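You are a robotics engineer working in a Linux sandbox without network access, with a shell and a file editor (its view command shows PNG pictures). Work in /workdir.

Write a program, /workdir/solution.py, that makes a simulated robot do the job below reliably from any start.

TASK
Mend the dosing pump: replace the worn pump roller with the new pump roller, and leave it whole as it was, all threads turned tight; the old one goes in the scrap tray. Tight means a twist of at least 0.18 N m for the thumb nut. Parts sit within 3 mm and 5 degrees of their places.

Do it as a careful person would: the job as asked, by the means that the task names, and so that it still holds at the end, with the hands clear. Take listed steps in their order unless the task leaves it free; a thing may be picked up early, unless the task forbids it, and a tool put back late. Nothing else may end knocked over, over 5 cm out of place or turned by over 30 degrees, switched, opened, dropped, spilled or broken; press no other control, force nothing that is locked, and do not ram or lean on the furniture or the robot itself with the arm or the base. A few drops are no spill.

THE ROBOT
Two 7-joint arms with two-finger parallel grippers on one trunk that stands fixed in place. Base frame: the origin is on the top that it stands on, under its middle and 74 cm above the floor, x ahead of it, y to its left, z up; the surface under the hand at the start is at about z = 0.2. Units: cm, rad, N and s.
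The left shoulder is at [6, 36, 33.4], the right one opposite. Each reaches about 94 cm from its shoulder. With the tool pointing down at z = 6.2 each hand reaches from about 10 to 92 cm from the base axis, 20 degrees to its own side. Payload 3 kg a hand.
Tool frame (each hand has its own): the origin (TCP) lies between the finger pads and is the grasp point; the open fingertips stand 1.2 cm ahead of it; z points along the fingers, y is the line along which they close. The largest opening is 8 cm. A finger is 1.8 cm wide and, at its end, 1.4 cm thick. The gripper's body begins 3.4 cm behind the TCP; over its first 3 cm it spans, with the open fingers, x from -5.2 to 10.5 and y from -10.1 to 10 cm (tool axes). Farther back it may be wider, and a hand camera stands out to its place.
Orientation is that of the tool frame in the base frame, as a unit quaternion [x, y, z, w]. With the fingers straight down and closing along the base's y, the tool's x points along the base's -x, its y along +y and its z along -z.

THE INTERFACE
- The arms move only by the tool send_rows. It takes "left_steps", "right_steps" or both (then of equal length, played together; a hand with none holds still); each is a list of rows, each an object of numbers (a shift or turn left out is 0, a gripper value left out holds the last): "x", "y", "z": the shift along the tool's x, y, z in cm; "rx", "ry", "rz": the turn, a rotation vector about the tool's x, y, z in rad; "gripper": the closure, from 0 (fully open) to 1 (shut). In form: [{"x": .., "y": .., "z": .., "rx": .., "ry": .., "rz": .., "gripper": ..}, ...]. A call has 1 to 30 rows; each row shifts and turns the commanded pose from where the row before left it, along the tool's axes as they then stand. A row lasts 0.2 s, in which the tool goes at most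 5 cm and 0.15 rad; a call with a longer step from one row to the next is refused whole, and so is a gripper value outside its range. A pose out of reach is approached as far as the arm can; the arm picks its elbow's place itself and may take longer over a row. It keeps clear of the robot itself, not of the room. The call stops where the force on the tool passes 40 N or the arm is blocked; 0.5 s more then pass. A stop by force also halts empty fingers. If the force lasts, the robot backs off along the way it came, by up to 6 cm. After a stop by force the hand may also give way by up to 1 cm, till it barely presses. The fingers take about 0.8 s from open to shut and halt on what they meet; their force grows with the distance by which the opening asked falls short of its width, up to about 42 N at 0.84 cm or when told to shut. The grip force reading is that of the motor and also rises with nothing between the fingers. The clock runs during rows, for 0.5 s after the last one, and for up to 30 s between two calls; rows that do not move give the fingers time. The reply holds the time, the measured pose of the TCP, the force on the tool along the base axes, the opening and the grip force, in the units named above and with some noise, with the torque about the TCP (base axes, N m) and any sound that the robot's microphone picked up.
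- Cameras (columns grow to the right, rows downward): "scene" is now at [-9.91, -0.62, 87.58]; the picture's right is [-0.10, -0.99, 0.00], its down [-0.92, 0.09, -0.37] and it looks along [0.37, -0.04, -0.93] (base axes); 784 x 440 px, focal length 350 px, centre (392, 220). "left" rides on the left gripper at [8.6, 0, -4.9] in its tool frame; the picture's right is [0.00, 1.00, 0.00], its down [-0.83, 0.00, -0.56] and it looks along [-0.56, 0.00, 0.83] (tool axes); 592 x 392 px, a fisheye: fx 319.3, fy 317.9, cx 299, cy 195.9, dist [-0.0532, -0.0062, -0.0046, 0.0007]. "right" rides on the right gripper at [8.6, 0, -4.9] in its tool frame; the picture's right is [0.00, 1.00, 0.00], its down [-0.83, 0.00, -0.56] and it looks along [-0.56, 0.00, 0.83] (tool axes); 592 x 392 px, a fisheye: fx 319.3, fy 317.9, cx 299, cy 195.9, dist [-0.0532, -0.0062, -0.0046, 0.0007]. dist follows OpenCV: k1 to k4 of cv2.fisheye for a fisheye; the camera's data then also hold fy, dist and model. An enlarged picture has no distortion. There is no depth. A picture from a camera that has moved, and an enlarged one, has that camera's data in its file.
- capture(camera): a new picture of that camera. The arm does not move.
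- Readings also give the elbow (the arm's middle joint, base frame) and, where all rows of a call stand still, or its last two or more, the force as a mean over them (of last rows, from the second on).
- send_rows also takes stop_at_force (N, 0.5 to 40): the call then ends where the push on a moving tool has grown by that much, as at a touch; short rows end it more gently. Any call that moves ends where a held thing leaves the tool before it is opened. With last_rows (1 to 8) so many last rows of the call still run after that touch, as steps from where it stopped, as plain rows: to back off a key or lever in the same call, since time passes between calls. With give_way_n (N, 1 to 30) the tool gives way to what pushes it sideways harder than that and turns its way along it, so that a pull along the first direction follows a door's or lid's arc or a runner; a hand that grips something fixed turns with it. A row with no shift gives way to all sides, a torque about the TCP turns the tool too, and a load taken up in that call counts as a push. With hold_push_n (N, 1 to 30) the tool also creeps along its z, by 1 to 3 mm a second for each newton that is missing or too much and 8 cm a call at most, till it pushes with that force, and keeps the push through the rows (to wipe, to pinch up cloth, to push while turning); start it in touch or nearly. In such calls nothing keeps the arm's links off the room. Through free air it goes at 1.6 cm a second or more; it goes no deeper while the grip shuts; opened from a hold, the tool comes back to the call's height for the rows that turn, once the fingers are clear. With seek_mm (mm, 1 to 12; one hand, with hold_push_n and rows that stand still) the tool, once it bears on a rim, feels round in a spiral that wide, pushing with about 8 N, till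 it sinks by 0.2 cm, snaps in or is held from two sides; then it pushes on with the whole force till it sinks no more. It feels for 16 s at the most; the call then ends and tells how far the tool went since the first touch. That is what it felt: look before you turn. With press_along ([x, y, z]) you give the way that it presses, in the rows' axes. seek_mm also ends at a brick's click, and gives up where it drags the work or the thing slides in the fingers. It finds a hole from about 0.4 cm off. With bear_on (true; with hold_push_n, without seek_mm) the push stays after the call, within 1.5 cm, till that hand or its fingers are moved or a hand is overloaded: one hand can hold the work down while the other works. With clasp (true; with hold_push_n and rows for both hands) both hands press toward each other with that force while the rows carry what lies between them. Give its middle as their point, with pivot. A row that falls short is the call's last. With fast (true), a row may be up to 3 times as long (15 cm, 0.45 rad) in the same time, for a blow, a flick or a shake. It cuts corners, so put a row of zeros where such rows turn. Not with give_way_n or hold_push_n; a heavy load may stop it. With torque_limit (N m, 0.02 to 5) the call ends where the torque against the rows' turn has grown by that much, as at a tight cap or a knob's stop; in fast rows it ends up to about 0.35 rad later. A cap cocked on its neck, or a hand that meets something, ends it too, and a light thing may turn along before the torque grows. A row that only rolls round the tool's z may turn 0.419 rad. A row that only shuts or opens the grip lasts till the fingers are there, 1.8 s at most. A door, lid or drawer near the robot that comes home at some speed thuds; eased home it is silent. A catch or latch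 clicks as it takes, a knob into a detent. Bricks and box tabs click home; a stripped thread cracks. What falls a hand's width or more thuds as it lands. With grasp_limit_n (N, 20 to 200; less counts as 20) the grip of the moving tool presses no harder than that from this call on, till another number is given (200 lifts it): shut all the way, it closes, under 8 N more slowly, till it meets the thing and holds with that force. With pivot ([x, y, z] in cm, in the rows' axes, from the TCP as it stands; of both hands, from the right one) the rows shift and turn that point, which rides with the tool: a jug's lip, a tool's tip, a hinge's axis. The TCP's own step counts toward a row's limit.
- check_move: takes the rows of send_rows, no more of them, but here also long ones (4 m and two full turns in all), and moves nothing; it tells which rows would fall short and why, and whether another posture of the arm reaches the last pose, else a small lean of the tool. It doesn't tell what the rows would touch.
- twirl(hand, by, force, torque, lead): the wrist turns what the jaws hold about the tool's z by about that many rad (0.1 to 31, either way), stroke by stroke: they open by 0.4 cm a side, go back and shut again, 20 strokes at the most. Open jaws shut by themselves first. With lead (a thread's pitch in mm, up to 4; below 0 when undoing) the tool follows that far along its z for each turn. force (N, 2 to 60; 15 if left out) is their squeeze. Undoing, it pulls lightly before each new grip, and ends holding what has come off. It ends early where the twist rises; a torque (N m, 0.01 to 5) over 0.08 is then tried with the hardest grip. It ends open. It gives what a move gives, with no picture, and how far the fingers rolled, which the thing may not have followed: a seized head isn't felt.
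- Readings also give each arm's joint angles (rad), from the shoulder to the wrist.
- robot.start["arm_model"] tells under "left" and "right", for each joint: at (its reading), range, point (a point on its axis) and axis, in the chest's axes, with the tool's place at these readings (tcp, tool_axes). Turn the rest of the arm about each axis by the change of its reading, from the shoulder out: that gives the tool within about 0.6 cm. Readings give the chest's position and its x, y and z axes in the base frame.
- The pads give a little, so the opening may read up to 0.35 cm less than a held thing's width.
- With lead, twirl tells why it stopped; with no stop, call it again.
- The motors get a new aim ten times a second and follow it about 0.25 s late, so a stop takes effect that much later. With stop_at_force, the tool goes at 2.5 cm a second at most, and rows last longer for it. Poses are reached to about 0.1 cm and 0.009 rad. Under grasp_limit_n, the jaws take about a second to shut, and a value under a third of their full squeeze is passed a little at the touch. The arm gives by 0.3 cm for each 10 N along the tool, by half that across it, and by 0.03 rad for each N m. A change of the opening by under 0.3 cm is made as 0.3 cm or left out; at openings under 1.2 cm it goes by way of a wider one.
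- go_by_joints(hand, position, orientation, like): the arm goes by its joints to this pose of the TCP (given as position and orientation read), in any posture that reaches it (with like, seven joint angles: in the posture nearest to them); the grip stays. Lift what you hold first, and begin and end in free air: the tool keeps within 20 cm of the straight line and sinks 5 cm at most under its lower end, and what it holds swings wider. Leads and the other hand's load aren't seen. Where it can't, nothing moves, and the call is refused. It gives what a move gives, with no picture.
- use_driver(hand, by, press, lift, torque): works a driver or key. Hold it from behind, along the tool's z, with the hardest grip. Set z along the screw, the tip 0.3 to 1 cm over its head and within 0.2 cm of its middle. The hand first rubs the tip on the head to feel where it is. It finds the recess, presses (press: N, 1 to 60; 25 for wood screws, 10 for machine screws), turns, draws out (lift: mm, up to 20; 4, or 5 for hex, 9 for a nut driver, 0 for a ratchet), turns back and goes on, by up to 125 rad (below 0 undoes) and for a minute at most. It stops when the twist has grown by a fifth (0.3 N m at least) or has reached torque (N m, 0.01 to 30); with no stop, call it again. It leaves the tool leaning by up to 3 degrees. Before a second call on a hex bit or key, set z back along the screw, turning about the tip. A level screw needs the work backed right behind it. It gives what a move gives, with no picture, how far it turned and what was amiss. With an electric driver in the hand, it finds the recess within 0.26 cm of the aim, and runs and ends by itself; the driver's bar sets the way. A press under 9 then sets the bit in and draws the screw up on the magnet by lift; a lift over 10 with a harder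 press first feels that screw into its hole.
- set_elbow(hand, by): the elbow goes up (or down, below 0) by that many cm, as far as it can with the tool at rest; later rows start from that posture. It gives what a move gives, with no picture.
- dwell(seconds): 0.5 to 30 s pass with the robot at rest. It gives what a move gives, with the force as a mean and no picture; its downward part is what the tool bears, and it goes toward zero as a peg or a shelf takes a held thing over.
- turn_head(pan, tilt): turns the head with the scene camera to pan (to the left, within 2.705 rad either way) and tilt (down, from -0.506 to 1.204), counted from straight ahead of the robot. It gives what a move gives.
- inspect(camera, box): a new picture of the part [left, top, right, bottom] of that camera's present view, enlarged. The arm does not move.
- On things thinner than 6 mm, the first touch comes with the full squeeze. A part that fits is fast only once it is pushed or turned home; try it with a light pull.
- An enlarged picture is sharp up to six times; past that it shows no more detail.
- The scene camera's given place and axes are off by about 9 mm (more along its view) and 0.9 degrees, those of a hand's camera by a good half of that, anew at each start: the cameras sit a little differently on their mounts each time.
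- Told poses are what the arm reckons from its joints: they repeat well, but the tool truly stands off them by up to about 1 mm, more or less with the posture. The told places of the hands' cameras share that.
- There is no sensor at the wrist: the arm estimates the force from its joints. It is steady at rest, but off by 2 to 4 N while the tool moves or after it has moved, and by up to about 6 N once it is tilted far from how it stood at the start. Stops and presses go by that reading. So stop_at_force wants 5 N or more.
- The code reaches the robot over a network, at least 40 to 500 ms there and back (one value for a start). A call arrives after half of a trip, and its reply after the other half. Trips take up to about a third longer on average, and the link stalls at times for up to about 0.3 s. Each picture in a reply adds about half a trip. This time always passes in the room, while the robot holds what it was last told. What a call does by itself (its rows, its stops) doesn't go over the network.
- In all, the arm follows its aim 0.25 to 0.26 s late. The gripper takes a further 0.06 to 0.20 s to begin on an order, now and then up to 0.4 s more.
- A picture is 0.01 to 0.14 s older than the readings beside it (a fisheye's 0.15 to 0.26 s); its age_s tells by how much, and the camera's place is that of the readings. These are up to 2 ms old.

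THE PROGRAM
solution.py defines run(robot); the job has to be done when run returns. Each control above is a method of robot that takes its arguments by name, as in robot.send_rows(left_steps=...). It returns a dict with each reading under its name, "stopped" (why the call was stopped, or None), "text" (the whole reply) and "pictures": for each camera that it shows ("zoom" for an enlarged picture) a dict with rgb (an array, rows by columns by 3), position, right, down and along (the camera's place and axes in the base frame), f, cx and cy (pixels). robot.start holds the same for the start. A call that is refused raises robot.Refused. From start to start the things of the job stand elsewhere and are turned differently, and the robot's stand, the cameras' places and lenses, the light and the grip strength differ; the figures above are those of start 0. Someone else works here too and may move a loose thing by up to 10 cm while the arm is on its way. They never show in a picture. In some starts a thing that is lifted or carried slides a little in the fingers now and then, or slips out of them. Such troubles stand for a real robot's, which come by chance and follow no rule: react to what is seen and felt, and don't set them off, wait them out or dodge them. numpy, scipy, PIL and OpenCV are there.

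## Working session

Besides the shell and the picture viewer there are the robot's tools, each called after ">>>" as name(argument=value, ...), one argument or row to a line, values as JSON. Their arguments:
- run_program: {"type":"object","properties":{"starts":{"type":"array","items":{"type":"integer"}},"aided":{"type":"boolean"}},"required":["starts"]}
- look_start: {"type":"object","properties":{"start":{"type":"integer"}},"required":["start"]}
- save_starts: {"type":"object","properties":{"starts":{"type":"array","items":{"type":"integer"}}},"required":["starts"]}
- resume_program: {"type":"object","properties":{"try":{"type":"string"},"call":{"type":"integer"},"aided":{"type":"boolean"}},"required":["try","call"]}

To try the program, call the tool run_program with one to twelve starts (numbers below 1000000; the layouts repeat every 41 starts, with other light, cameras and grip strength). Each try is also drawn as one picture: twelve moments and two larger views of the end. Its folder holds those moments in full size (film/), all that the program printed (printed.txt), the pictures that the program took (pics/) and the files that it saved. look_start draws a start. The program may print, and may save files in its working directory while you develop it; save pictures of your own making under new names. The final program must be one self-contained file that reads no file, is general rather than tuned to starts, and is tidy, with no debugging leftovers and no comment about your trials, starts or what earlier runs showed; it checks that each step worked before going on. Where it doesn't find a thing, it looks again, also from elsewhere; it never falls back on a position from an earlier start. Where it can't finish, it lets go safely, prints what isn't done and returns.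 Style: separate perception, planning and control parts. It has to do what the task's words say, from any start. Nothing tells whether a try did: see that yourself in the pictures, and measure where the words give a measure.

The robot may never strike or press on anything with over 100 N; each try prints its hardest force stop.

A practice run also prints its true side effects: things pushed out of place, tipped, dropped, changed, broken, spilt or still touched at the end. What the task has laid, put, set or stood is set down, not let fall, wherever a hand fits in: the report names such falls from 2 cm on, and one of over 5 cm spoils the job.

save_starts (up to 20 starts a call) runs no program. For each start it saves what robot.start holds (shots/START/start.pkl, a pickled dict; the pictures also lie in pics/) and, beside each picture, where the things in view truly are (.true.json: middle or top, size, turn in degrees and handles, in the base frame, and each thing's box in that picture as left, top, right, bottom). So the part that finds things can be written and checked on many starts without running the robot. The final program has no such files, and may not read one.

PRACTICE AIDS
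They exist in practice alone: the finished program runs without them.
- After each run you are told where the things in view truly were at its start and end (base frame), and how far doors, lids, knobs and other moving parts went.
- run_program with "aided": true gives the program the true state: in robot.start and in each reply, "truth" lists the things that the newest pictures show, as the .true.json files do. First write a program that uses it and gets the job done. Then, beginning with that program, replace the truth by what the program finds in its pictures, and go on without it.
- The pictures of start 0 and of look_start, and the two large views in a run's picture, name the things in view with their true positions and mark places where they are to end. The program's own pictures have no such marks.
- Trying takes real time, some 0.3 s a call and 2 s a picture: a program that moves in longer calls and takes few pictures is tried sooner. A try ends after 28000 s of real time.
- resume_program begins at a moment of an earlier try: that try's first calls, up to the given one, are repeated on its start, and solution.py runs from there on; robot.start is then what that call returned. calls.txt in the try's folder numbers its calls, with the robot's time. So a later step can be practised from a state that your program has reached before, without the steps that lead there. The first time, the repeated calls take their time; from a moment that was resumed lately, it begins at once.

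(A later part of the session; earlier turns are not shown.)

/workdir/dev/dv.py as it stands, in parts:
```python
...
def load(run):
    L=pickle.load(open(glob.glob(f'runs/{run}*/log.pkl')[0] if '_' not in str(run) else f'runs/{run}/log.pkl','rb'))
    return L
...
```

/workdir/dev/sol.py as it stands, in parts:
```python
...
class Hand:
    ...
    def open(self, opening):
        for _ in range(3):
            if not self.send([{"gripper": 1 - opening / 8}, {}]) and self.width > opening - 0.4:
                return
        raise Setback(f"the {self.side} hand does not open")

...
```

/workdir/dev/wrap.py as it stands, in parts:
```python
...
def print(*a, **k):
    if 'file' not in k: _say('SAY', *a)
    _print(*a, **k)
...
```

View /tmp/end.png

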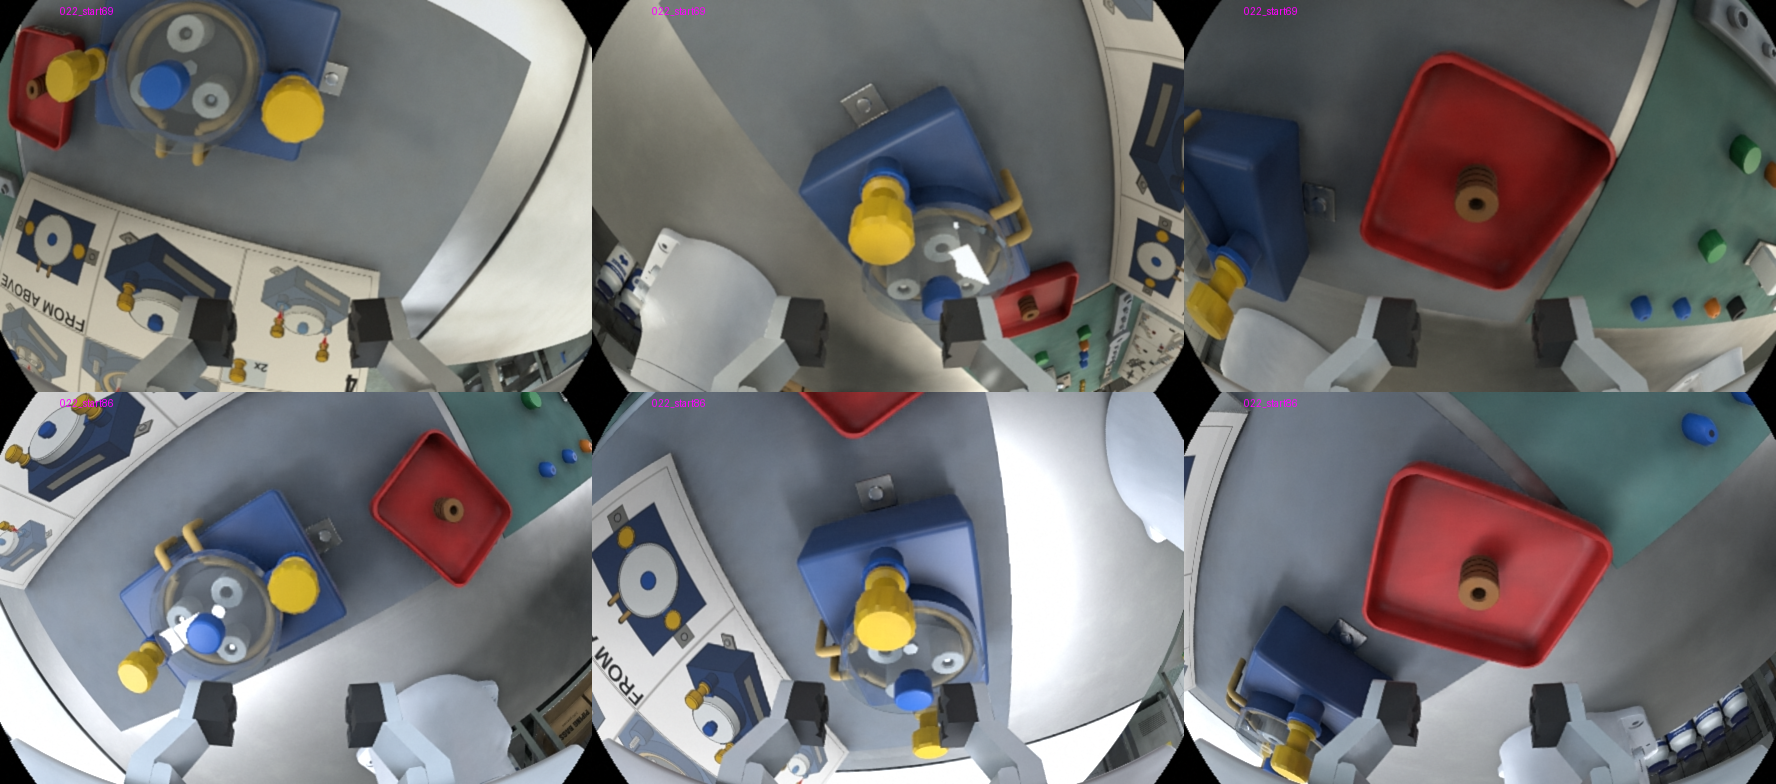

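>>> run_program(
  starts=[67,38,89,90,91,92,93,94,97,99,100,122],
)

```text
start 67: the program ran to its end; ended at 1340 s after 643 calls; force stops 0; side effects: none; picture: runs/023_start67/film.png
truly, at the start (base frame, cm): pump roller middle [13.4, 23.3, 1.1], turned -174.0 degrees; pump roller middle [27.1, 8.6, 6.9], turned -90.0 degrees; pump roller middle [27.1, 12.4, 6.9], turned -90.0 degrees; pump cover middle [26.0, 10.5, 8.6], turned -90.0 degrees; thumb nut middle [26.0, 16.5, 9.1], turned -90.0 degrees; thumb nut middle [26.0, 4.5, 9.1], turned -90.0 degrees; worn pump roller middle [23.8, 10.5, 6.9], turned -90.0 degrees; doser scrap top [17.0, -7.5, 0.6], turned -120.0 degrees; dosing pump leaflet middle [48.1, 16.2, 13.5], turned -76.0 degrees; onion end middle [80.0, 14.1, 15.9], turned -70.0 degrees; coffee cup middle [81.2, -3.9, 17.3], turned -20.0 degrees; cabbage stalk middle [83.0, 19.0, 16.0], turned -90.0 degrees; dinner plate middle [83.5, 16.5, 15.2], turned -50.0 degrees; carrot end middle [85.9, 13.2, 15.8], turned -79.0 degrees; saucer middle [79.0, -17.0, 14.9], turned -90.0 degrees; soup bowl middle [95.5, -6.5, 17.2], turned -90.0 degrees
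truly, at the end (base frame, cm): pump roller middle [23.8, 10.5, 6.9], turned -158.0 degrees; pump roller middle [27.1, 8.6, 6.9], turned -90.0 degrees; pump roller middle [27.1, 12.4, 6.9], turned -52.0 degrees; pump cover middle [26.0, 10.5, 8.6], turned -90.0 degrees; thumb nut middle [26.0, 16.5, 9.1], turned 48.0 degrees; thumb nut middle [26.0, 4.5, 9.1], turned -23.0 degrees; worn pump roller middle [16.7, -7.6, 1.7], turned 135.0 degrees; doser scrap top [17.0, -7.5, 0.6], turned -120.0 degrees; dosing pump leaflet middle [48.1, 16.2, 13.5], turned -76.0 degrees; scrap tray middle [16.9, -7.5, 1.3], turned -120.0 degrees
Done: look round.
Done: take off the nuts.
Done: take off the cover.
Done: scrap the worn roller.
Done: fit the new roller.
Trying again, as the cover does not go onto its seat.
Done: put the cover back.
Done: screw the nuts tight.
Done: check the scrap tray.

start 38: the program ran to its end; ended at 1242 s after 607 calls; force stops 0; side effects: none; picture: runs/023_start38/film.png
truly, at the start (base frame, cm): pump roller middle [12.7, 8.7, 1.1], turned 133.0 degrees; pump roller middle [27.1, 8.6, 6.9], turned -90.0 degrees; pump roller middle [27.1, 12.4, 6.9], turned -90.0 degrees; pump cover middle [26.0, 10.5, 8.6], turned -90.0 degrees; thumb nut middle [26.0, 16.5, 9.1], turned -90.0 degrees; thumb nut middle [26.0, 4.5, 9.1], turned -90.0 degrees; worn pump roller middle [23.8, 10.5, 6.9], turned -90.0 degrees; doser scrap top [15.5, -3.6, 0.6], turned 73.0 degrees; dosing pump leaflet middle [48.8, 9.1, 13.5], turned -83.0 degrees; coffee cup middle [81.2, -3.9, 17.3], turned -20.0 degrees; onion end middle [80.0, 14.1, 15.9], turned -70.0 degrees; saucer middle [79.0, -17.0, 14.9], turned -90.0 degrees; dinner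 plate middle [83.5, 16.5, 15.2], turned -50.0 degrees; cabbage stalk middle [83.0, 19.0, 16.0], turned -90.0 degrees; carrot end middle [85.9, 13.2, 15.8], turned -79.0 degrees; flushing cap middle [36.7, -23.0, 1.0], turned -90.0 degrees
truly, at the end (base frame, cm): pump roller middle [23.8, 10.5, 6.9], turned 132.0 degrees; pump roller middle [27.1, 8.6, 6.9], turned -90.0 degrees; pump roller middle [27.1, 12.4, 6.9], turned -90.0 degrees; pump cover middle [26.0, 10.5, 8.6], turned -90.0 degrees; thumb nut middle [26.0, 16.5, 9.1], turned 59.0 degrees; thumb nut middle [26.0, 4.5, 9.1], turned -35.0 degrees; worn pump roller middle [15.6, -3.6, 1.7], turned 85.0 degrees; doser scrap top [15.5, -3.6, 0.6], turned 73.0 degrees; dosing pump leaflet middle [48.8, 9.1, 13.5], turned -83.0 degrees; scrap tray middle [15.5, -3.6, 1.3], turned 73.0 degrees
Done: look round.
Done: take off the nuts.
Done: take off the cover.
Done: scrap the worn roller.
Done: fit the new roller.
Done: put the cover back.
Done: screw the nuts tight.
Done: check the scrap tray.

start 89: the program ran to its end; ended at 1223 s after 606 calls; force stops 0; side effects: none; picture: runs/023_start89/film.png
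truly, at the start (base frame, cm): pump roller middle [30.1, -1.3, 1.3], turned 75.0 degrees; pump roller middle [27.1, 8.6, 6.9], turned -90.0 degrees; pump roller middle [27.1, 12.4, 6.9], turned -90.0 degrees; pump cover middle [26.0, 10.5, 8.6], turned -90.0 degrees; thumb nut middle [26.0, 16.5, 9.1], turned -90.0 degrees; thumb nut middle [26.0, 4.5, 9.1], turned -90.0 degrees; worn pump roller middle [23.8, 10.5, 6.9], turned -90.0 degrees; doser scrap top [20.0, -9.1, 0.6], turned -28.0 degrees; dosing pump leaflet middle [52.5, 10.4, 13.5], turned -86.0 degrees; coffee cup middle [81.2, -3.9, 17.3], turned -20.0 degrees; saucer middle [79.0, -17.0, 14.9], turned -90.0 degrees; onion end middle [80.0, 14.2, 15.9], turned -70.0 degrees; cutlery cup middle [78.0, -32.5, 20.3], turned -90.0 degrees; carrot end middle [85.9, 13.2, 15.8], turned -79.0 degrees; dinner plate middle [83.5, 16.5, 15.2], turned -50.0 degrees; cabbage stalk middle [83.0, 19.0, 16.0], turned -90.0 degrees
truly, at the end (base frame, cm): pump roller middle [23.8, 10.5, 6.9], turned 89.0 degrees; pump roller middle [27.1, 8.6, 6.9], turned -90.0 degrees; pump roller middle [27.1, 12.4, 6.9], turned -90.0 degrees; pump cover middle [26.0, 10.6, 8.6], turned -90.0 degrees; thumb nut middle [26.0, 16.5, 9.1], turned 98.0 degrees; thumb nut middle [26.0, 4.5, 9.1], turned 45.0 degrees; worn pump roller middle [19.6, -9.1, 1.7], turned 75.0 degrees; doser scrap top [20.0, -9.1, 0.6], turned -28.0 degrees; dosing pump leaflet middle [52.5, 10.4, 13.5], turned -86.0 degrees; scrap tray middle [20.0, -9.1, 1.3], turned -28.0 degrees
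Done: look round.
Done: take off the nuts.
Done: take off the cover.
Done: scrap the worn roller.
Done: fit the new roller.
Done: put the cover back.
Done: screw the nuts tight.
Done: check the scrap tray.

start 90: the program ran to its end; ended at 1258 s after 617 calls; force stops 0; side effects: none; picture: runs/023_start90/film.png
truly, at the start (base frame, cm): pump roller middle [12.2, 19.7, 1.1], turned -85.0 degrees; pump roller middle [27.1, 8.6, 6.9], turned -90.0 degrees; pump roller middle [27.1, 12.4, 6.9], turned -90.0 degrees; pump cover middle [26.0, 10.5, 8.6], turned -90.0 degrees; thumb nut middle [26.0, 16.5, 9.1], turned -90.0 degrees; thumb nut middle [26.0, 4.5, 9.1], turned -90.0 degrees; worn pump roller middle [23.8, 10.5, 6.9], turned -90.0 degrees; doser scrap top [21.3, -5.9, 0.6], turned -119.0 degrees; dosing pump leaflet middle [51.3, 14.1, 13.5], turned -97.0 degrees; coffee cup middle [81.2, -3.9, 17.3], turned -20.0 degrees; onion end middle [80.0, 14.2, 15.9], turned -70.0 degrees; saucer middle [79.0, -17.0, 14.9], turned -90.0 degrees; dinner plate middle [83.5, 16.5, 15.2], turned -50.0 degrees; carrot end middle [85.9, 13.2, 15.8], turned -79.0 degrees; cabbage stalk middle [83.0, 19.0, 16.0], turned -90.0 degrees; cutlery cup middle [78.0, -32.5, 20.3], turned -90.0 degrees
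truly, at the end (base frame, cm): pump roller middle [23.8, 10.5, 6.9], turned -56.0 degrees; pump roller middle [27.1, 8.6, 6.9], turned -90.0 degrees; pump roller middle [27.1, 12.4, 6.9], turned -90.0 degrees; pump cover middle [25.9, 10.5, 8.6], turned -90.0 degrees; thumb nut middle [26.0, 16.5, 9.1], turned 44.0 degrees; thumb nut middle [26.0, 4.5, 9.1], turned 73.0 degrees; worn pump roller middle [21.3, -5.7, 1.7], turned 105.0 degrees; doser scrap top [21.3, -5.9, 0.6], turned -119.0 degrees; dosing pump leaflet middle [51.3, 14.1, 13.5], turned -97.0 degrees; scrap tray middle [21.3, -5.9, 1.3], turned -119.0 degrees
Done: look round.
Done: take off the nuts.
Done: take off the cover.
Done: scrap the worn roller.
Done: fit the new roller.
Done: put the cover back.
Done: screw the nuts tight.
Done: check the scrap tray.

start 91: the program ran to its end; ended at 1258 s after 589 calls; force stops 0; side effects: none; picture: runs/023_start91/film.png
truly, at the start (base frame, cm): pump roller middle [40.8, 23.2, 1.3], turned 138.0 degrees; pump roller middle [32.1, 8.6, 6.9], turned -90.0 degrees; pump roller middle [32.1, 12.4, 6.9], turned -90.0 degrees; pump cover middle [31.0, 10.5, 8.6], turned -90.0 degrees; thumb nut middle [31.0, 16.5, 9.1], turned -90.0 degrees; thumb nut middle [31.0, 4.5, 9.1], turned -90.0 degrees; worn pump roller middle [28.8, 10.5, 6.9], turned -90.0 degrees; doser scrap top [31.4, -11.9, 0.6], turned -74.0 degrees; dosing pump leaflet middle [55.2, 16.2, 13.5], turned -91.0 degrees; coffee cup middle [86.2, -3.9, 17.3], turned -20.0 degrees; saucer middle [84.0, -17.0, 14.9], turned -90.0 degrees; flushing cap middle [41.7, -23.0, 1.0], turned -90.0 degrees; scrap tray middle [31.4, -11.9, 1.3], turned -74.0 degrees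; onion end middle [85.0, 14.2, 15.9], turned -70.0 degrees; drive jet middle [41.7, -28.5, 1.1], turned -90.0 degrees; wash arm middle [48.5, -31.2, 1.5], turned -90.0 degrees
truly, at the end (base frame, cm): pump roller middle [28.8, 10.5, 6.9], turned 156.0 degrees; pump roller middle [32.1, 8.6, 6.9], turned -90.0 degrees; pump roller middle [32.1, 12.4, 6.9], turned -90.0 degrees; pump cover middle [31.0, 10.5, 8.6], turned -90.0 degrees; thumb nut middle [31.0, 16.5, 9.1], turned 118.0 degrees; thumb nut middle [31.0, 4.5, 9.1], turned -8.0 degrees; worn pump roller middle [31.3, -12.0, 1.7], turned -93.0 degrees; doser scrap top [31.4, -11.9, 0.6], turned -74.0 degrees; dosing pump leaflet middle [55.2, 16.2, 13.5], turned -91.0 degrees; scrap tray middle [31.4, -11.9, 1.3], turned -74.0 degrees; flushing cap middle [41.7, -23.0, 1.0], turned -90.0 degrees
Done: look round.
Done: take off the nuts.
Done: take off the cover.
Done: scrap the worn roller.
Done: fit the new roller.
Done: put the cover back.
Done: screw the nuts tight.
Done: check the scrap tray.

start 92: the program ran to its end; ended at 1268 s after 604 calls; force stops 0; side effects: none; picture: runs/023_start92/film.png
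truly, at the start (base frame, cm): pump roller middle [35.4, 4.8, 1.3], turned -159.0 degrees; pump roller middle [27.1, 8.6, 6.9], turned -90.0 degrees; pump roller middle [27.1, 12.4, 6.9], turned -90.0 degrees; pump cover middle [26.0, 10.5, 8.6], turned -90.0 degrees; thumb nut middle [26.0, 16.5, 9.1], turned -90.0 degrees; thumb nut middle [26.0, 4.5, 9.1], turned -90.0 degrees; worn pump roller middle [23.8, 10.5, 6.9], turned -90.0 degrees; doser scrap top [22.1, -8.4, 0.6], turned -149.0 degrees; saucer middle [79.0, -17.0, 14.9], turned -90.0 degrees; coffee cup middle [81.2, -3.9, 17.3], turned -20.0 degrees; cutlery cup middle [78.0, -32.5, 20.3], turned -90.0 degrees; water glass middle [93.0, -20.2, 19.8], turned -90.0 degrees; wine glass middle [91.0, -29.7, 23.0], turned -90.0 degrees; onion end middle [80.0, 14.2, 15.9], turned -70.0 degrees; soup bowl middle [95.5, -6.5, 17.2], turned -90.0 degrees; dosing pump leaflet middle [52.6, 11.9, 13.5], turned -98.0 degrees
truly, at the end (base frame, cm): pump roller middle [23.8, 10.5, 6.9], turned -139.0 degrees; pump roller middle [27.1, 8.6, 6.9], turned -90.0 degrees; pump roller middle [27.1, 12.4, 6.9], turned -90.0 degrees; pump cover middle [25.9, 10.5, 8.6], turned -90.0 degrees; thumb nut middle [26.0, 16.5, 9.1], turned 77.0 degrees; thumb nut middle [26.0, 4.5, 9.1], turned -87.0 degrees; worn pump roller middle [22.1, -8.6, 1.7], turned 48.0 degrees; doser scrap top [22.1, -8.4, 0.6], turned -149.0 degrees; dosing pump leaflet middle [52.6, 11.9, 13.5], turned -98.0 degrees; scrap tray middle [22.1, -8.4, 1.3], turned -149.0 degrees
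Done: look round.
Done: take off the nuts.
Done: take off the cover.
Done: scrap the worn roller.
Done: fit the new roller.
Done: put the cover back.
Done: screw the nuts tight.
Done: check the scrap tray.

start 93: the program ran to its end; ended at 1422 s after 704 calls; force stops 0; side effects: none; picture: runs/023_start93/film.png
truly, at the start (base frame, cm): pump roller middle [15.9, 25.4, 1.3], turned -116.0 degrees; pump roller middle [22.1, 8.6, 6.9], turned -90.0 degrees; pump roller middle [22.1, 12.4, 6.9], turned -90.0 degrees; pump cover middle [21.0, 10.5, 8.6], turned -90.0 degrees; thumb nut middle [21.0, 16.5, 9.1], turned -90.0 degrees; thumb nut middle [21.0, 4.5, 9.1], turned -90.0 degrees; worn pump roller middle [18.8, 10.5, 6.9], turned -90.0 degrees; doser scrap top [20.8, -6.9, 0.6], turned -117.0 degrees; coffee cup middle [76.2, -3.9, 17.3], turned -20.0 degrees; onion end middle [75.0, 14.1, 15.9], turned -70.0 degrees; dinner plate middle [78.5, 16.5, 15.2], turned -50.0 degrees; carrot end middle [80.9, 13.2, 15.8], turned -79.0 degrees; cabbage stalk middle [78.0, 19.0, 16.0], turned -90.0 degrees; dosing pump leaflet middle [42.4, 15.6, 13.5], turned -91.0 degrees; saucer middle [74.0, -17.0, 14.9], turned -90.0 degrees; soup bowl middle [90.5, -6.5, 17.2], turned -90.0 degrees
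truly, at the end (base frame, cm): pump roller middle [18.8, 10.5, 6.9], turned -105.0 degrees; pump roller middle [22.1, 8.6, 6.9], turned -90.0 degrees; pump roller middle [22.1, 12.4, 6.9], turned -90.0 degrees; pump cover middle [20.9, 10.5, 8.6], turned -90.0 degrees; thumb nut middle [21.0, 16.5, 9.1], turned 41.0 degrees; thumb nut middle [21.0, 4.5, 9.1], turned 125.0 degrees; worn pump roller middle [20.7, -6.8, 1.7], turned 7.0 degrees; doser scrap top [20.8, -6.9, 0.6], turned -117.0 degrees; dosing pump leaflet middle [42.4, 15.6, 13.5], turned -91.0 degrees; scrap tray middle [20.8, -6.9, 1.3], turned -117.0 degrees
Done: look round.
Done: take off the nuts.
Done: take off the cover.
Done: scrap the worn roller.
Trying again, as something is in the way of the new roller as it is lowered.
Done: fit the new roller.
Done: put the cover back.
Done: screw the nuts tight.
Done: check the scrap tray.

start 94: the program ran to its end; ended at 1426 s after 601 calls; force stops 0; side effects: none; picture: runs/023_start94/film.png
truly, at the start (base frame, cm): pump roller middle [29.1, 36.8, 1.3], turned 1.0 degrees; pump roller middle [32.1, 13.6, 6.9], turned -90.0 degrees; pump roller middle [32.1, 17.4, 6.9], turned -90.0 degrees; pump cover middle [31.0, 15.5, 8.6], turned -90.0 degrees; thumb nut middle [31.0, 21.5, 9.1], turned -90.0 degrees; thumb nut middle [31.0, 9.5, 9.1], turned -90.0 degrees; worn pump roller middle [28.8, 15.5, 6.9], turned -90.0 degrees; doser scrap top [29.2, -1.0, 0.6], turned -109.0 degrees; dosing pump leaflet middle [57.5, 18.3, 13.5], turned -91.0 degrees; coffee cup middle [86.2, 1.1, 17.3], turned -20.0 degrees; saucer middle [84.0, -12.0, 14.9], turned -90.0 degrees; onion end middle [85.0, 19.1, 15.9], turned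 -70.0 degrees; flushing cap middle [41.7, -18.0, 1.0], turned -90.0 degrees; dinner plate middle [88.5, 21.5, 15.2], turned -50.0 degrees; cutlery cup middle [83.0, -27.5, 20.3], turned -90.0 degrees; carrot end middle [90.9, 18.2, 15.8], turned -79.0 degrees
truly, at the end (base frame, cm): pump roller middle [28.8, 15.5, 6.9], turned 20.0 degrees; pump roller middle [32.1, 13.6, 6.9], turned -90.0 degrees; pump roller middle [32.1, 17.4, 6.9], turned -90.0 degrees; pump cover middle [31.0, 15.5, 8.6], turned -90.0 degrees; thumb nut middle [31.0, 21.5, 9.1], turned 138.0 degrees; thumb nut middle [31.0, 9.5, 9.1], turned 66.0 degrees; worn pump roller middle [29.1, -0.9, 1.7], turned -169.0 degrees; doser scrap top [29.2, -1.0, 0.6], turned -109.0 degrees; scrap tray middle [29.2, -1.0, 1.3], turned -109.0 degrees; dosing pump leaflet middle [57.5, 18.3, 13.5], turned -91.0 degrees
Done: look round.
Done: take off the nuts.
Done: take off the cover.
Done: scrap the worn roller.
Done: fit the new roller.
Done: put the cover back.
Done: screw the nuts tight.
Done: check the scrap tray.

start 97: the program ran to its end; ended at 1397 s after 583 calls; force stops 0; side effects: none; picture: runs/023_start97/film.png
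truly, at the start (base frame, cm): pump roller middle [13.3, 17.1, 1.1], turned -43.0 degrees; pump roller middle [32.1, 18.6, 6.9], turned -90.0 degrees; pump roller middle [32.1, 22.4, 6.9], turned -90.0 degrees; pump cover middle [31.0, 20.5, 8.6], turned -90.0 degrees; thumb nut middle [31.0, 26.5, 9.1], turned -90.0 degrees; thumb nut middle [31.0, 14.5, 9.1], turned -90.0 degrees; worn pump roller middle [28.8, 20.5, 6.9], turned -90.0 degrees; doser scrap top [37.4, 3.3, 0.6], turned -118.0 degrees; scrap tray middle [37.4, 3.3, 1.3], turned -118.0 degrees; flushing cap middle [41.7, -13.0, 1.0], turned -90.0 degrees; dosing pump leaflet middle [59.4, 30.0, 13.5], turned -92.0 degrees; coffee cup middle [86.2, 6.1, 17.3], turned -20.0 degrees; drive jet middle [41.7, -18.5, 1.1], turned -90.0 degrees; flushing cap middle [34.2, -15.5, 1.0], turned -90.0 degrees; saucer middle [84.0, -7.0, 14.9], turned -90.0 degrees; wash arm middle [48.5, -21.2, 1.5], turned -90.0 degrees
truly, at the end (base frame, cm): pump roller middle [28.9, 20.5, 6.9], turned -76.0 degrees; pump roller middle [32.1, 18.6, 6.9], turned -90.0 degrees; pump roller middle [32.1, 22.4, 6.9], turned -90.0 degrees; pump cover middle [31.0, 20.5, 8.6], turned -90.0 degrees; thumb nut middle [31.0, 26.5, 9.1], turned -38.0 degrees; thumb nut middle [31.0, 14.5, 9.1], turned 71.0 degrees; worn pump roller middle [37.5, 3.3, 1.7], turned -23.0 degrees; doser scrap top [37.4, 3.3, 0.6], turned -118.0 degrees; scrap tray middle [37.4, 3.3, 1.3], turned -118.0 degrees; flushing cap middle [41.7, -13.0, 1.0], turned -90.0 degrees; flushing cap middle [34.2, -15.5, 1.0], turned -90.0 degrees; wash jet middle [26.7, -13.0, 1.1], turned -90.0 degrees
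Done: look round.
Done: take off the nuts.
Done: take off the cover.
Done: scrap the worn roller.
Done: fit the new roller.
Done: put the cover back.
Done: screw the nuts tight.
Done: check the scrap tray.

start 99: the program ran to its end; ended at 1399 s after 651 calls; force stops 0; side effects: none; picture: runs/023_start99/film.png
truly, at the start (base frame, cm): pump roller middle [13.3, 24.4, 1.1], turned -4.0 degrees; pump roller middle [27.1, 8.6, 6.9], turned -90.0 degrees; pump roller middle [27.1, 12.4, 6.9], turned -90.0 degrees; pump cover middle [26.0, 10.5, 8.6], turned -90.0 degrees; thumb nut middle [26.0, 16.5, 9.1], turned -90.0 degrees; thumb nut middle [26.0, 4.5, 9.1], turned -90.0 degrees; worn pump roller middle [23.8, 10.5, 6.9], turned -90.0 degrees; doser scrap top [30.8, -8.8, 0.6], turned -75.0 degrees; coffee cup middle [81.2, -3.9, 17.3], turned -20.0 degrees; dosing pump leaflet middle [53.9, 17.3, 13.5], turned -88.0 degrees; onion end middle [80.0, 14.2, 15.9], turned -70.0 degrees; saucer middle [79.0, -17.0, 14.9], turned -90.0 degrees; carrot end middle [85.9, 13.2, 15.8], turned -79.0 degrees; dinner plate middle [83.5, 16.5, 15.2], turned -50.0 degrees; cabbage stalk middle [83.0, 19.0, 16.0], turned -90.0 degrees; cutlery cup middle [78.0, -32.5, 20.3], turned -90.0 degrees
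truly, at the end (base frame, cm): pump roller middle [23.8, 10.5, 6.9], turned 9.0 degrees; pump roller middle [27.1, 8.6, 6.9], turned -90.0 degrees; pump roller middle [27.1, 12.4, 6.9], turned -90.0 degrees; pump cover middle [26.0, 10.5, 8.6], turned -90.0 degrees; thumb nut middle [26.0, 16.5, 9.1], turned -1.0 degrees; thumb nut middle [26.0, 4.5, 9.1], turned -92.0 degrees; worn pump roller middle [30.6, -8.8, 1.7], turned 42.0 degrees; doser scrap top [30.8, -8.8, 0.6], turned -75.0 degrees; dosing pump leaflet middle [53.9, 17.3, 13.5], turned -88.0 degrees; scrap tray middle [30.8, -8.8, 1.3], turned -75.0 degrees
Done: look round.
Done: take off the nuts.
Done: take off the cover.
Done: scrap the worn roller.
Done: fit the new roller.
Done: put the cover back.
Done: screw the nuts tight.
Done: check the scrap tray.

start 100: the program ran to its end; ended at 1205 s after 693 calls; force stops 0; side effects: none; picture: runs/023_start100/film.png
truly, at the start (base frame, cm): pump roller middle [14.2, 12.3, 1.1], turned 94.0 degrees; pump roller middle [27.1, 8.6, 6.9], turned -90.0 degrees; pump roller middle [27.1, 12.4, 6.9], turned -90.0 degrees; pump cover middle [26.0, 10.5, 8.6], turned -90.0 degrees; thumb nut middle [26.0, 16.5, 9.1], turned -90.0 degrees; thumb nut middle [26.0, 4.5, 9.1], turned -90.0 degrees; worn pump roller middle [23.8, 10.5, 6.9], turned -90.0 degrees; doser scrap top [16.5, -2.1, 0.6], turned -63.0 degrees; coffee cup middle [81.2, -3.9, 17.3], turned -20.0 degrees; saucer middle [79.0, -17.0, 14.9], turned -90.0 degrees; dosing pump leaflet middle [46.8, 18.5, 13.5], turned -85.0 degrees; onion end middle [80.0, 14.2, 15.9], turned -70.0 degrees; cutlery cup middle [78.0, -32.5, 20.3], turned -90.0 degrees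; carrot end middle [85.9, 13.2, 15.8], turned -79.0 degrees; dinner plate middle [83.5, 16.5, 15.2], turned -50.0 degrees; cabbage stalk middle [83.0, 19.0, 16.0], turned -90.0 degrees
truly, at the end (base frame, cm): pump roller middle [14.2, 12.3, 1.1], turned 94.0 degrees; pump roller middle [27.1, 8.6, 6.9], turned -90.0 degrees; pump roller middle [27.1, 12.4, 6.9], turned -90.0 degrees; pump cover middle [26.0, 10.5, 8.6], turned -90.0 degrees; thumb nut middle [29.0, 27.0, 2.0], turned -80.0 degrees; thumb nut middle [30.5, -6.0, 2.0], turned 40.0 degrees; worn pump roller middle [23.8, 10.5, 6.9], turned -90.0 degrees; doser scrap top [16.5, -2.1, 0.6], turned -63.0 degrees; scrap tray middle [16.4, -2.1, 1.3], turned -63.0 degrees
Done: look round.
Done: take off the nuts.
Trying again, as the cover is not to be found.
Trying again, as the cover is not to be found.
Trying again, as the cover is not to be found.
Trying again, as the cover is not to be found.
Trying again, as the cover is not to be found.
Trying again, as the cover is not to be found.
Trying again, as the cover is not to be found.
Trying again, as the cover is not to be found.
Trying again, as the cover is not to be found.
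Trying again, as the cover is not to be found.
Giving up, as the cover could not be brought to its place.
Not done: take off the cover, scrap the worn roller, fit the new roller, put the cover back, screw the nuts tight, check the scrap tray.

start 122: the program ran to its end; ended at 1339 s after 624 calls; force stops 0; side effects: none; picture: runs/023_start122/film.png
truly, at the start (base frame, cm): pump roller middle [12.3, 4.3, 1.1], turned 50.0 degrees; pump roller middle [32.1, 13.6, 6.9], turned -90.0 degrees; pump roller middle [32.1, 17.4, 6.9], turned -90.0 degrees; pump cover middle [31.0, 15.5, 8.6], turned -90.0 degrees; thumb nut middle [31.0, 21.5, 9.1], turned -90.0 degrees; thumb nut middle [31.0, 9.5, 9.1], turned -90.0 degrees; worn pump roller middle [28.8, 15.5, 6.9], turned -90.0 degrees; doser scrap top [33.1, -4.4, 0.6], turned -97.0 degrees; dosing pump leaflet middle [55.6, 14.7, 13.5], turned -101.0 degrees; scrap tray middle [33.1, -4.4, 1.3], turned -97.0 degrees; coffee cup middle [86.2, 1.1, 17.3], turned -20.0 degrees; flushing cap middle [41.7, -18.0, 1.0], turned -90.0 degrees; saucer middle [84.0, -12.0, 14.9], turned -90.0 degrees; drive jet middle [41.7, -23.5, 1.1], turned -90.0 degrees; wash arm middle [48.5, -26.2, 1.5], turned -90.0 degrees; flushing cap middle [34.2, -20.5, 1.0], turned -90.0 degrees
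truly, at the end (base frame, cm): pump roller middle [28.8, 15.5, 6.9], turned 13.0 degrees; pump roller middle [32.1, 13.6, 6.9], turned -90.0 degrees; pump roller middle [32.1, 17.4, 6.9], turned -90.0 degrees; pump cover middle [31.0, 15.5, 8.6], turned -90.0 degrees; thumb nut middle [31.0, 21.5, 9.1], turned 104.0 degrees; thumb nut middle [31.0, 9.5, 9.1], turned -48.0 degrees; worn pump roller middle [33.0, -4.5, 1.7], turned 131.0 degrees; doser scrap top [33.1, -4.4, 0.6], turned -97.0 degrees; dosing pump leaflet middle [55.6, 14.7, 13.5], turned -101.0 degrees; scrap tray middle [33.1, -4.4, 1.3], turned -97.0 degrees; flushing cap middle [41.7, -18.0, 1.0], turned -90.0 degrees
Done: look round.
Done: take off the nuts.
Done: take off the cover.
Done: scrap the worn roller.
Done: fit the new roller.
Done: put the cover back.
Done: screw the nuts tight.
Done: check the scrap tray.
```

View /workdir/runs/023_start100/film.png

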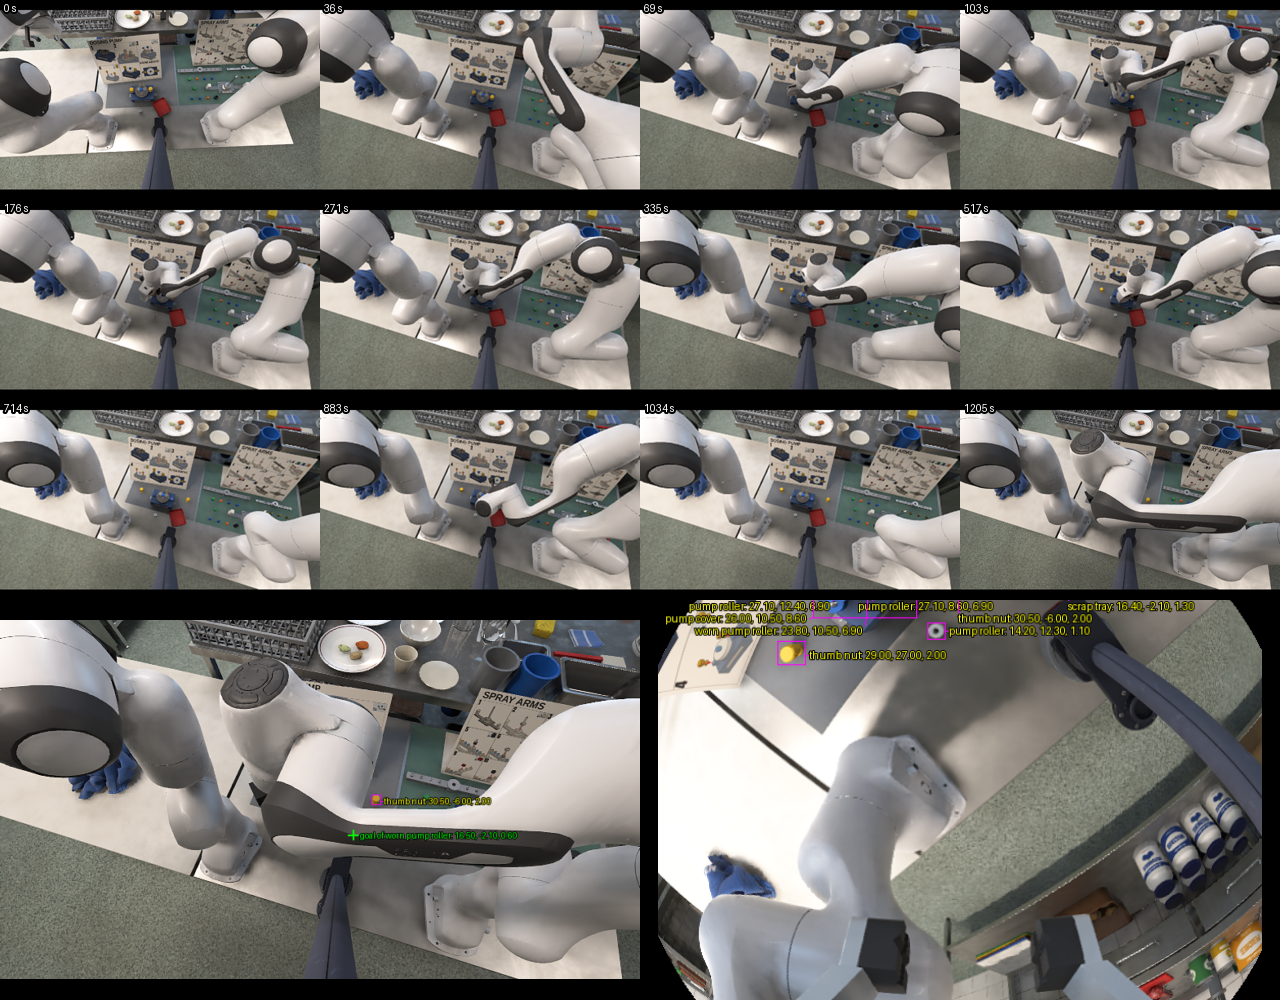

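```bash
cd /workdir && cat > dev/tcps.py <<'E'
import json,glob,sys,numpy as np
lo,hi=int(sys.argv[2]),int(sys.argv[3])
num=lambda f:int(f.split('/')[-1].split('_')[0])
for f in sorted(glob.glob(f'runs/{sys.argv[1]}/pics/*t.json'),key=num):
    if not lo<=num(f)<=hi: continue
    j=json.load(open(f)); r,dn,al=map(np.array,(j['right'],j['down'],j['along'])); x=-0.83*dn-0.56*al; z=-0.56*dn+0.83*al
    print(num(f),(np.array(j['position'])-8.6*x+4.9*z).round(1).tolist(),end='; ')
E
cat > dev/pick.py <<'E'
from PIL import Image, ImageDraw
import glob,sys
ims=[]
for n in sys.argv[2:]:
    m=Image.open(glob.glob(f'runs/{sys.argv[1]}/pics/{int(n):03d}_*.png')[0]).convert('RGB').resize((592,392)); ImageDraw.Draw(m).text((60,5),n,fill=(255,0,255)); ims.append(m)
o=Image.new('RGB',(592*3,392*((len(ims)+2)//3)))
for i,m in enumerate(ims): o.paste(m,((i%3)*592,(i//3)*392))
o.save('/tmp/p.png')
E
python3 dev/tcps.py 023_start100 230 520
```

```text
235 [26.0, 4.4, 11.5]; 238 [25.9, 4.5, 13.6]; 245 [30.6, -6.1, 6.5]; 255 [30.5, -6.0, 10.9]; 260 [30.5, -6.0, 10.9]; 264 [26.0, 10.6, 17.4]; 268 [26.1, 10.6, 17.5]; 271 [26.1, 10.6, 17.5]; 293 [35.1, 26.2, 22.2]; 297 [18.1, 22.2, 22.2]; 304 [17.0, -5.0, 22.3]; 308 [35.1, -5.0, 22.2]; 318 [8.1, 10.6, 22.2]; 320 [8.0, 10.6, 22.2]; 341 [35.1, 26.2, 22.3]; 345 [18.0, 22.3, 22.3]; 352 [17.0, -5.0, 22.3]; 356 [35.0, -5.0, 22.2]; 365 [8.1, 10.5, 22.3]; 367 [8.1, 10.5, 22.3]; 388 [35.2, 26.1, 22.3]; 392 [18.0, 22.3, 22.3]; 398 [17.1, -5.1, 22.3]; 402 [35.0, -4.9, 22.3]; 412 [8.1, 10.6, 22.3]; 414 [8.1, 10.6, 22.3]; 434 [35.2, 26.1, 22.2]; 438 [18.1, 22.3, 22.3]; 445 [17.1, -5.0, 22.3]; 449 [35.0, -4.9, 22.3]; 459 [8.0, 10.6, 22.2]; 461 [8.0, 10.6, 22.2]; 485 [35.2, 26.0, 22.3]; 489 [18.0, 22.3, 22.3]; 495 [17.1, -5.0, 22.2]; 499 [35.0, -5.0, 22.3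]; 510 [8.1, 10.6, 22.3]; 512 [8.1, 10.6, 22.3]; 
```

```bash
cd /workdir && md5sum solution.py && python3 dev/pick.py 023_start100 264 268 271 && ls runs/023_start100 && cat runs/023_start100/printed.txt | head -40 && wc -l src/*.py
```

```text
d2f0a89b3c40c14a362e0d03827f837b  solution.py
calls.txt
film
film.png
pics
printed.txt
solution.py
Done: look round.
Done: take off the nuts.
Trying again, as the cover is not to be found.
Trying again, as the cover is not to be found.
Trying again, as the cover is not to be found.
Trying again, as the cover is not to be found.
Trying again, as the cover is not to be found.
Trying again, as the cover is not to be found.
Trying again, as the cover is not to be found.
Trying again, as the cover is not to be found.
Trying again, as the cover is not to be found.
Trying again, as the cover is not to be found.
Giving up, as the cover could not be brought to its place.
Not done: take off the cover, scrap the worn roller, fit the new roller, put the cover back, screw the nuts tight, check the scrap tray.
  115 src/1_geometry.py
  120 src/2_models.py
  315 src/3_perception.py
  487 src/4_planning.py
  793 src/5_control.py
 1830 total
```

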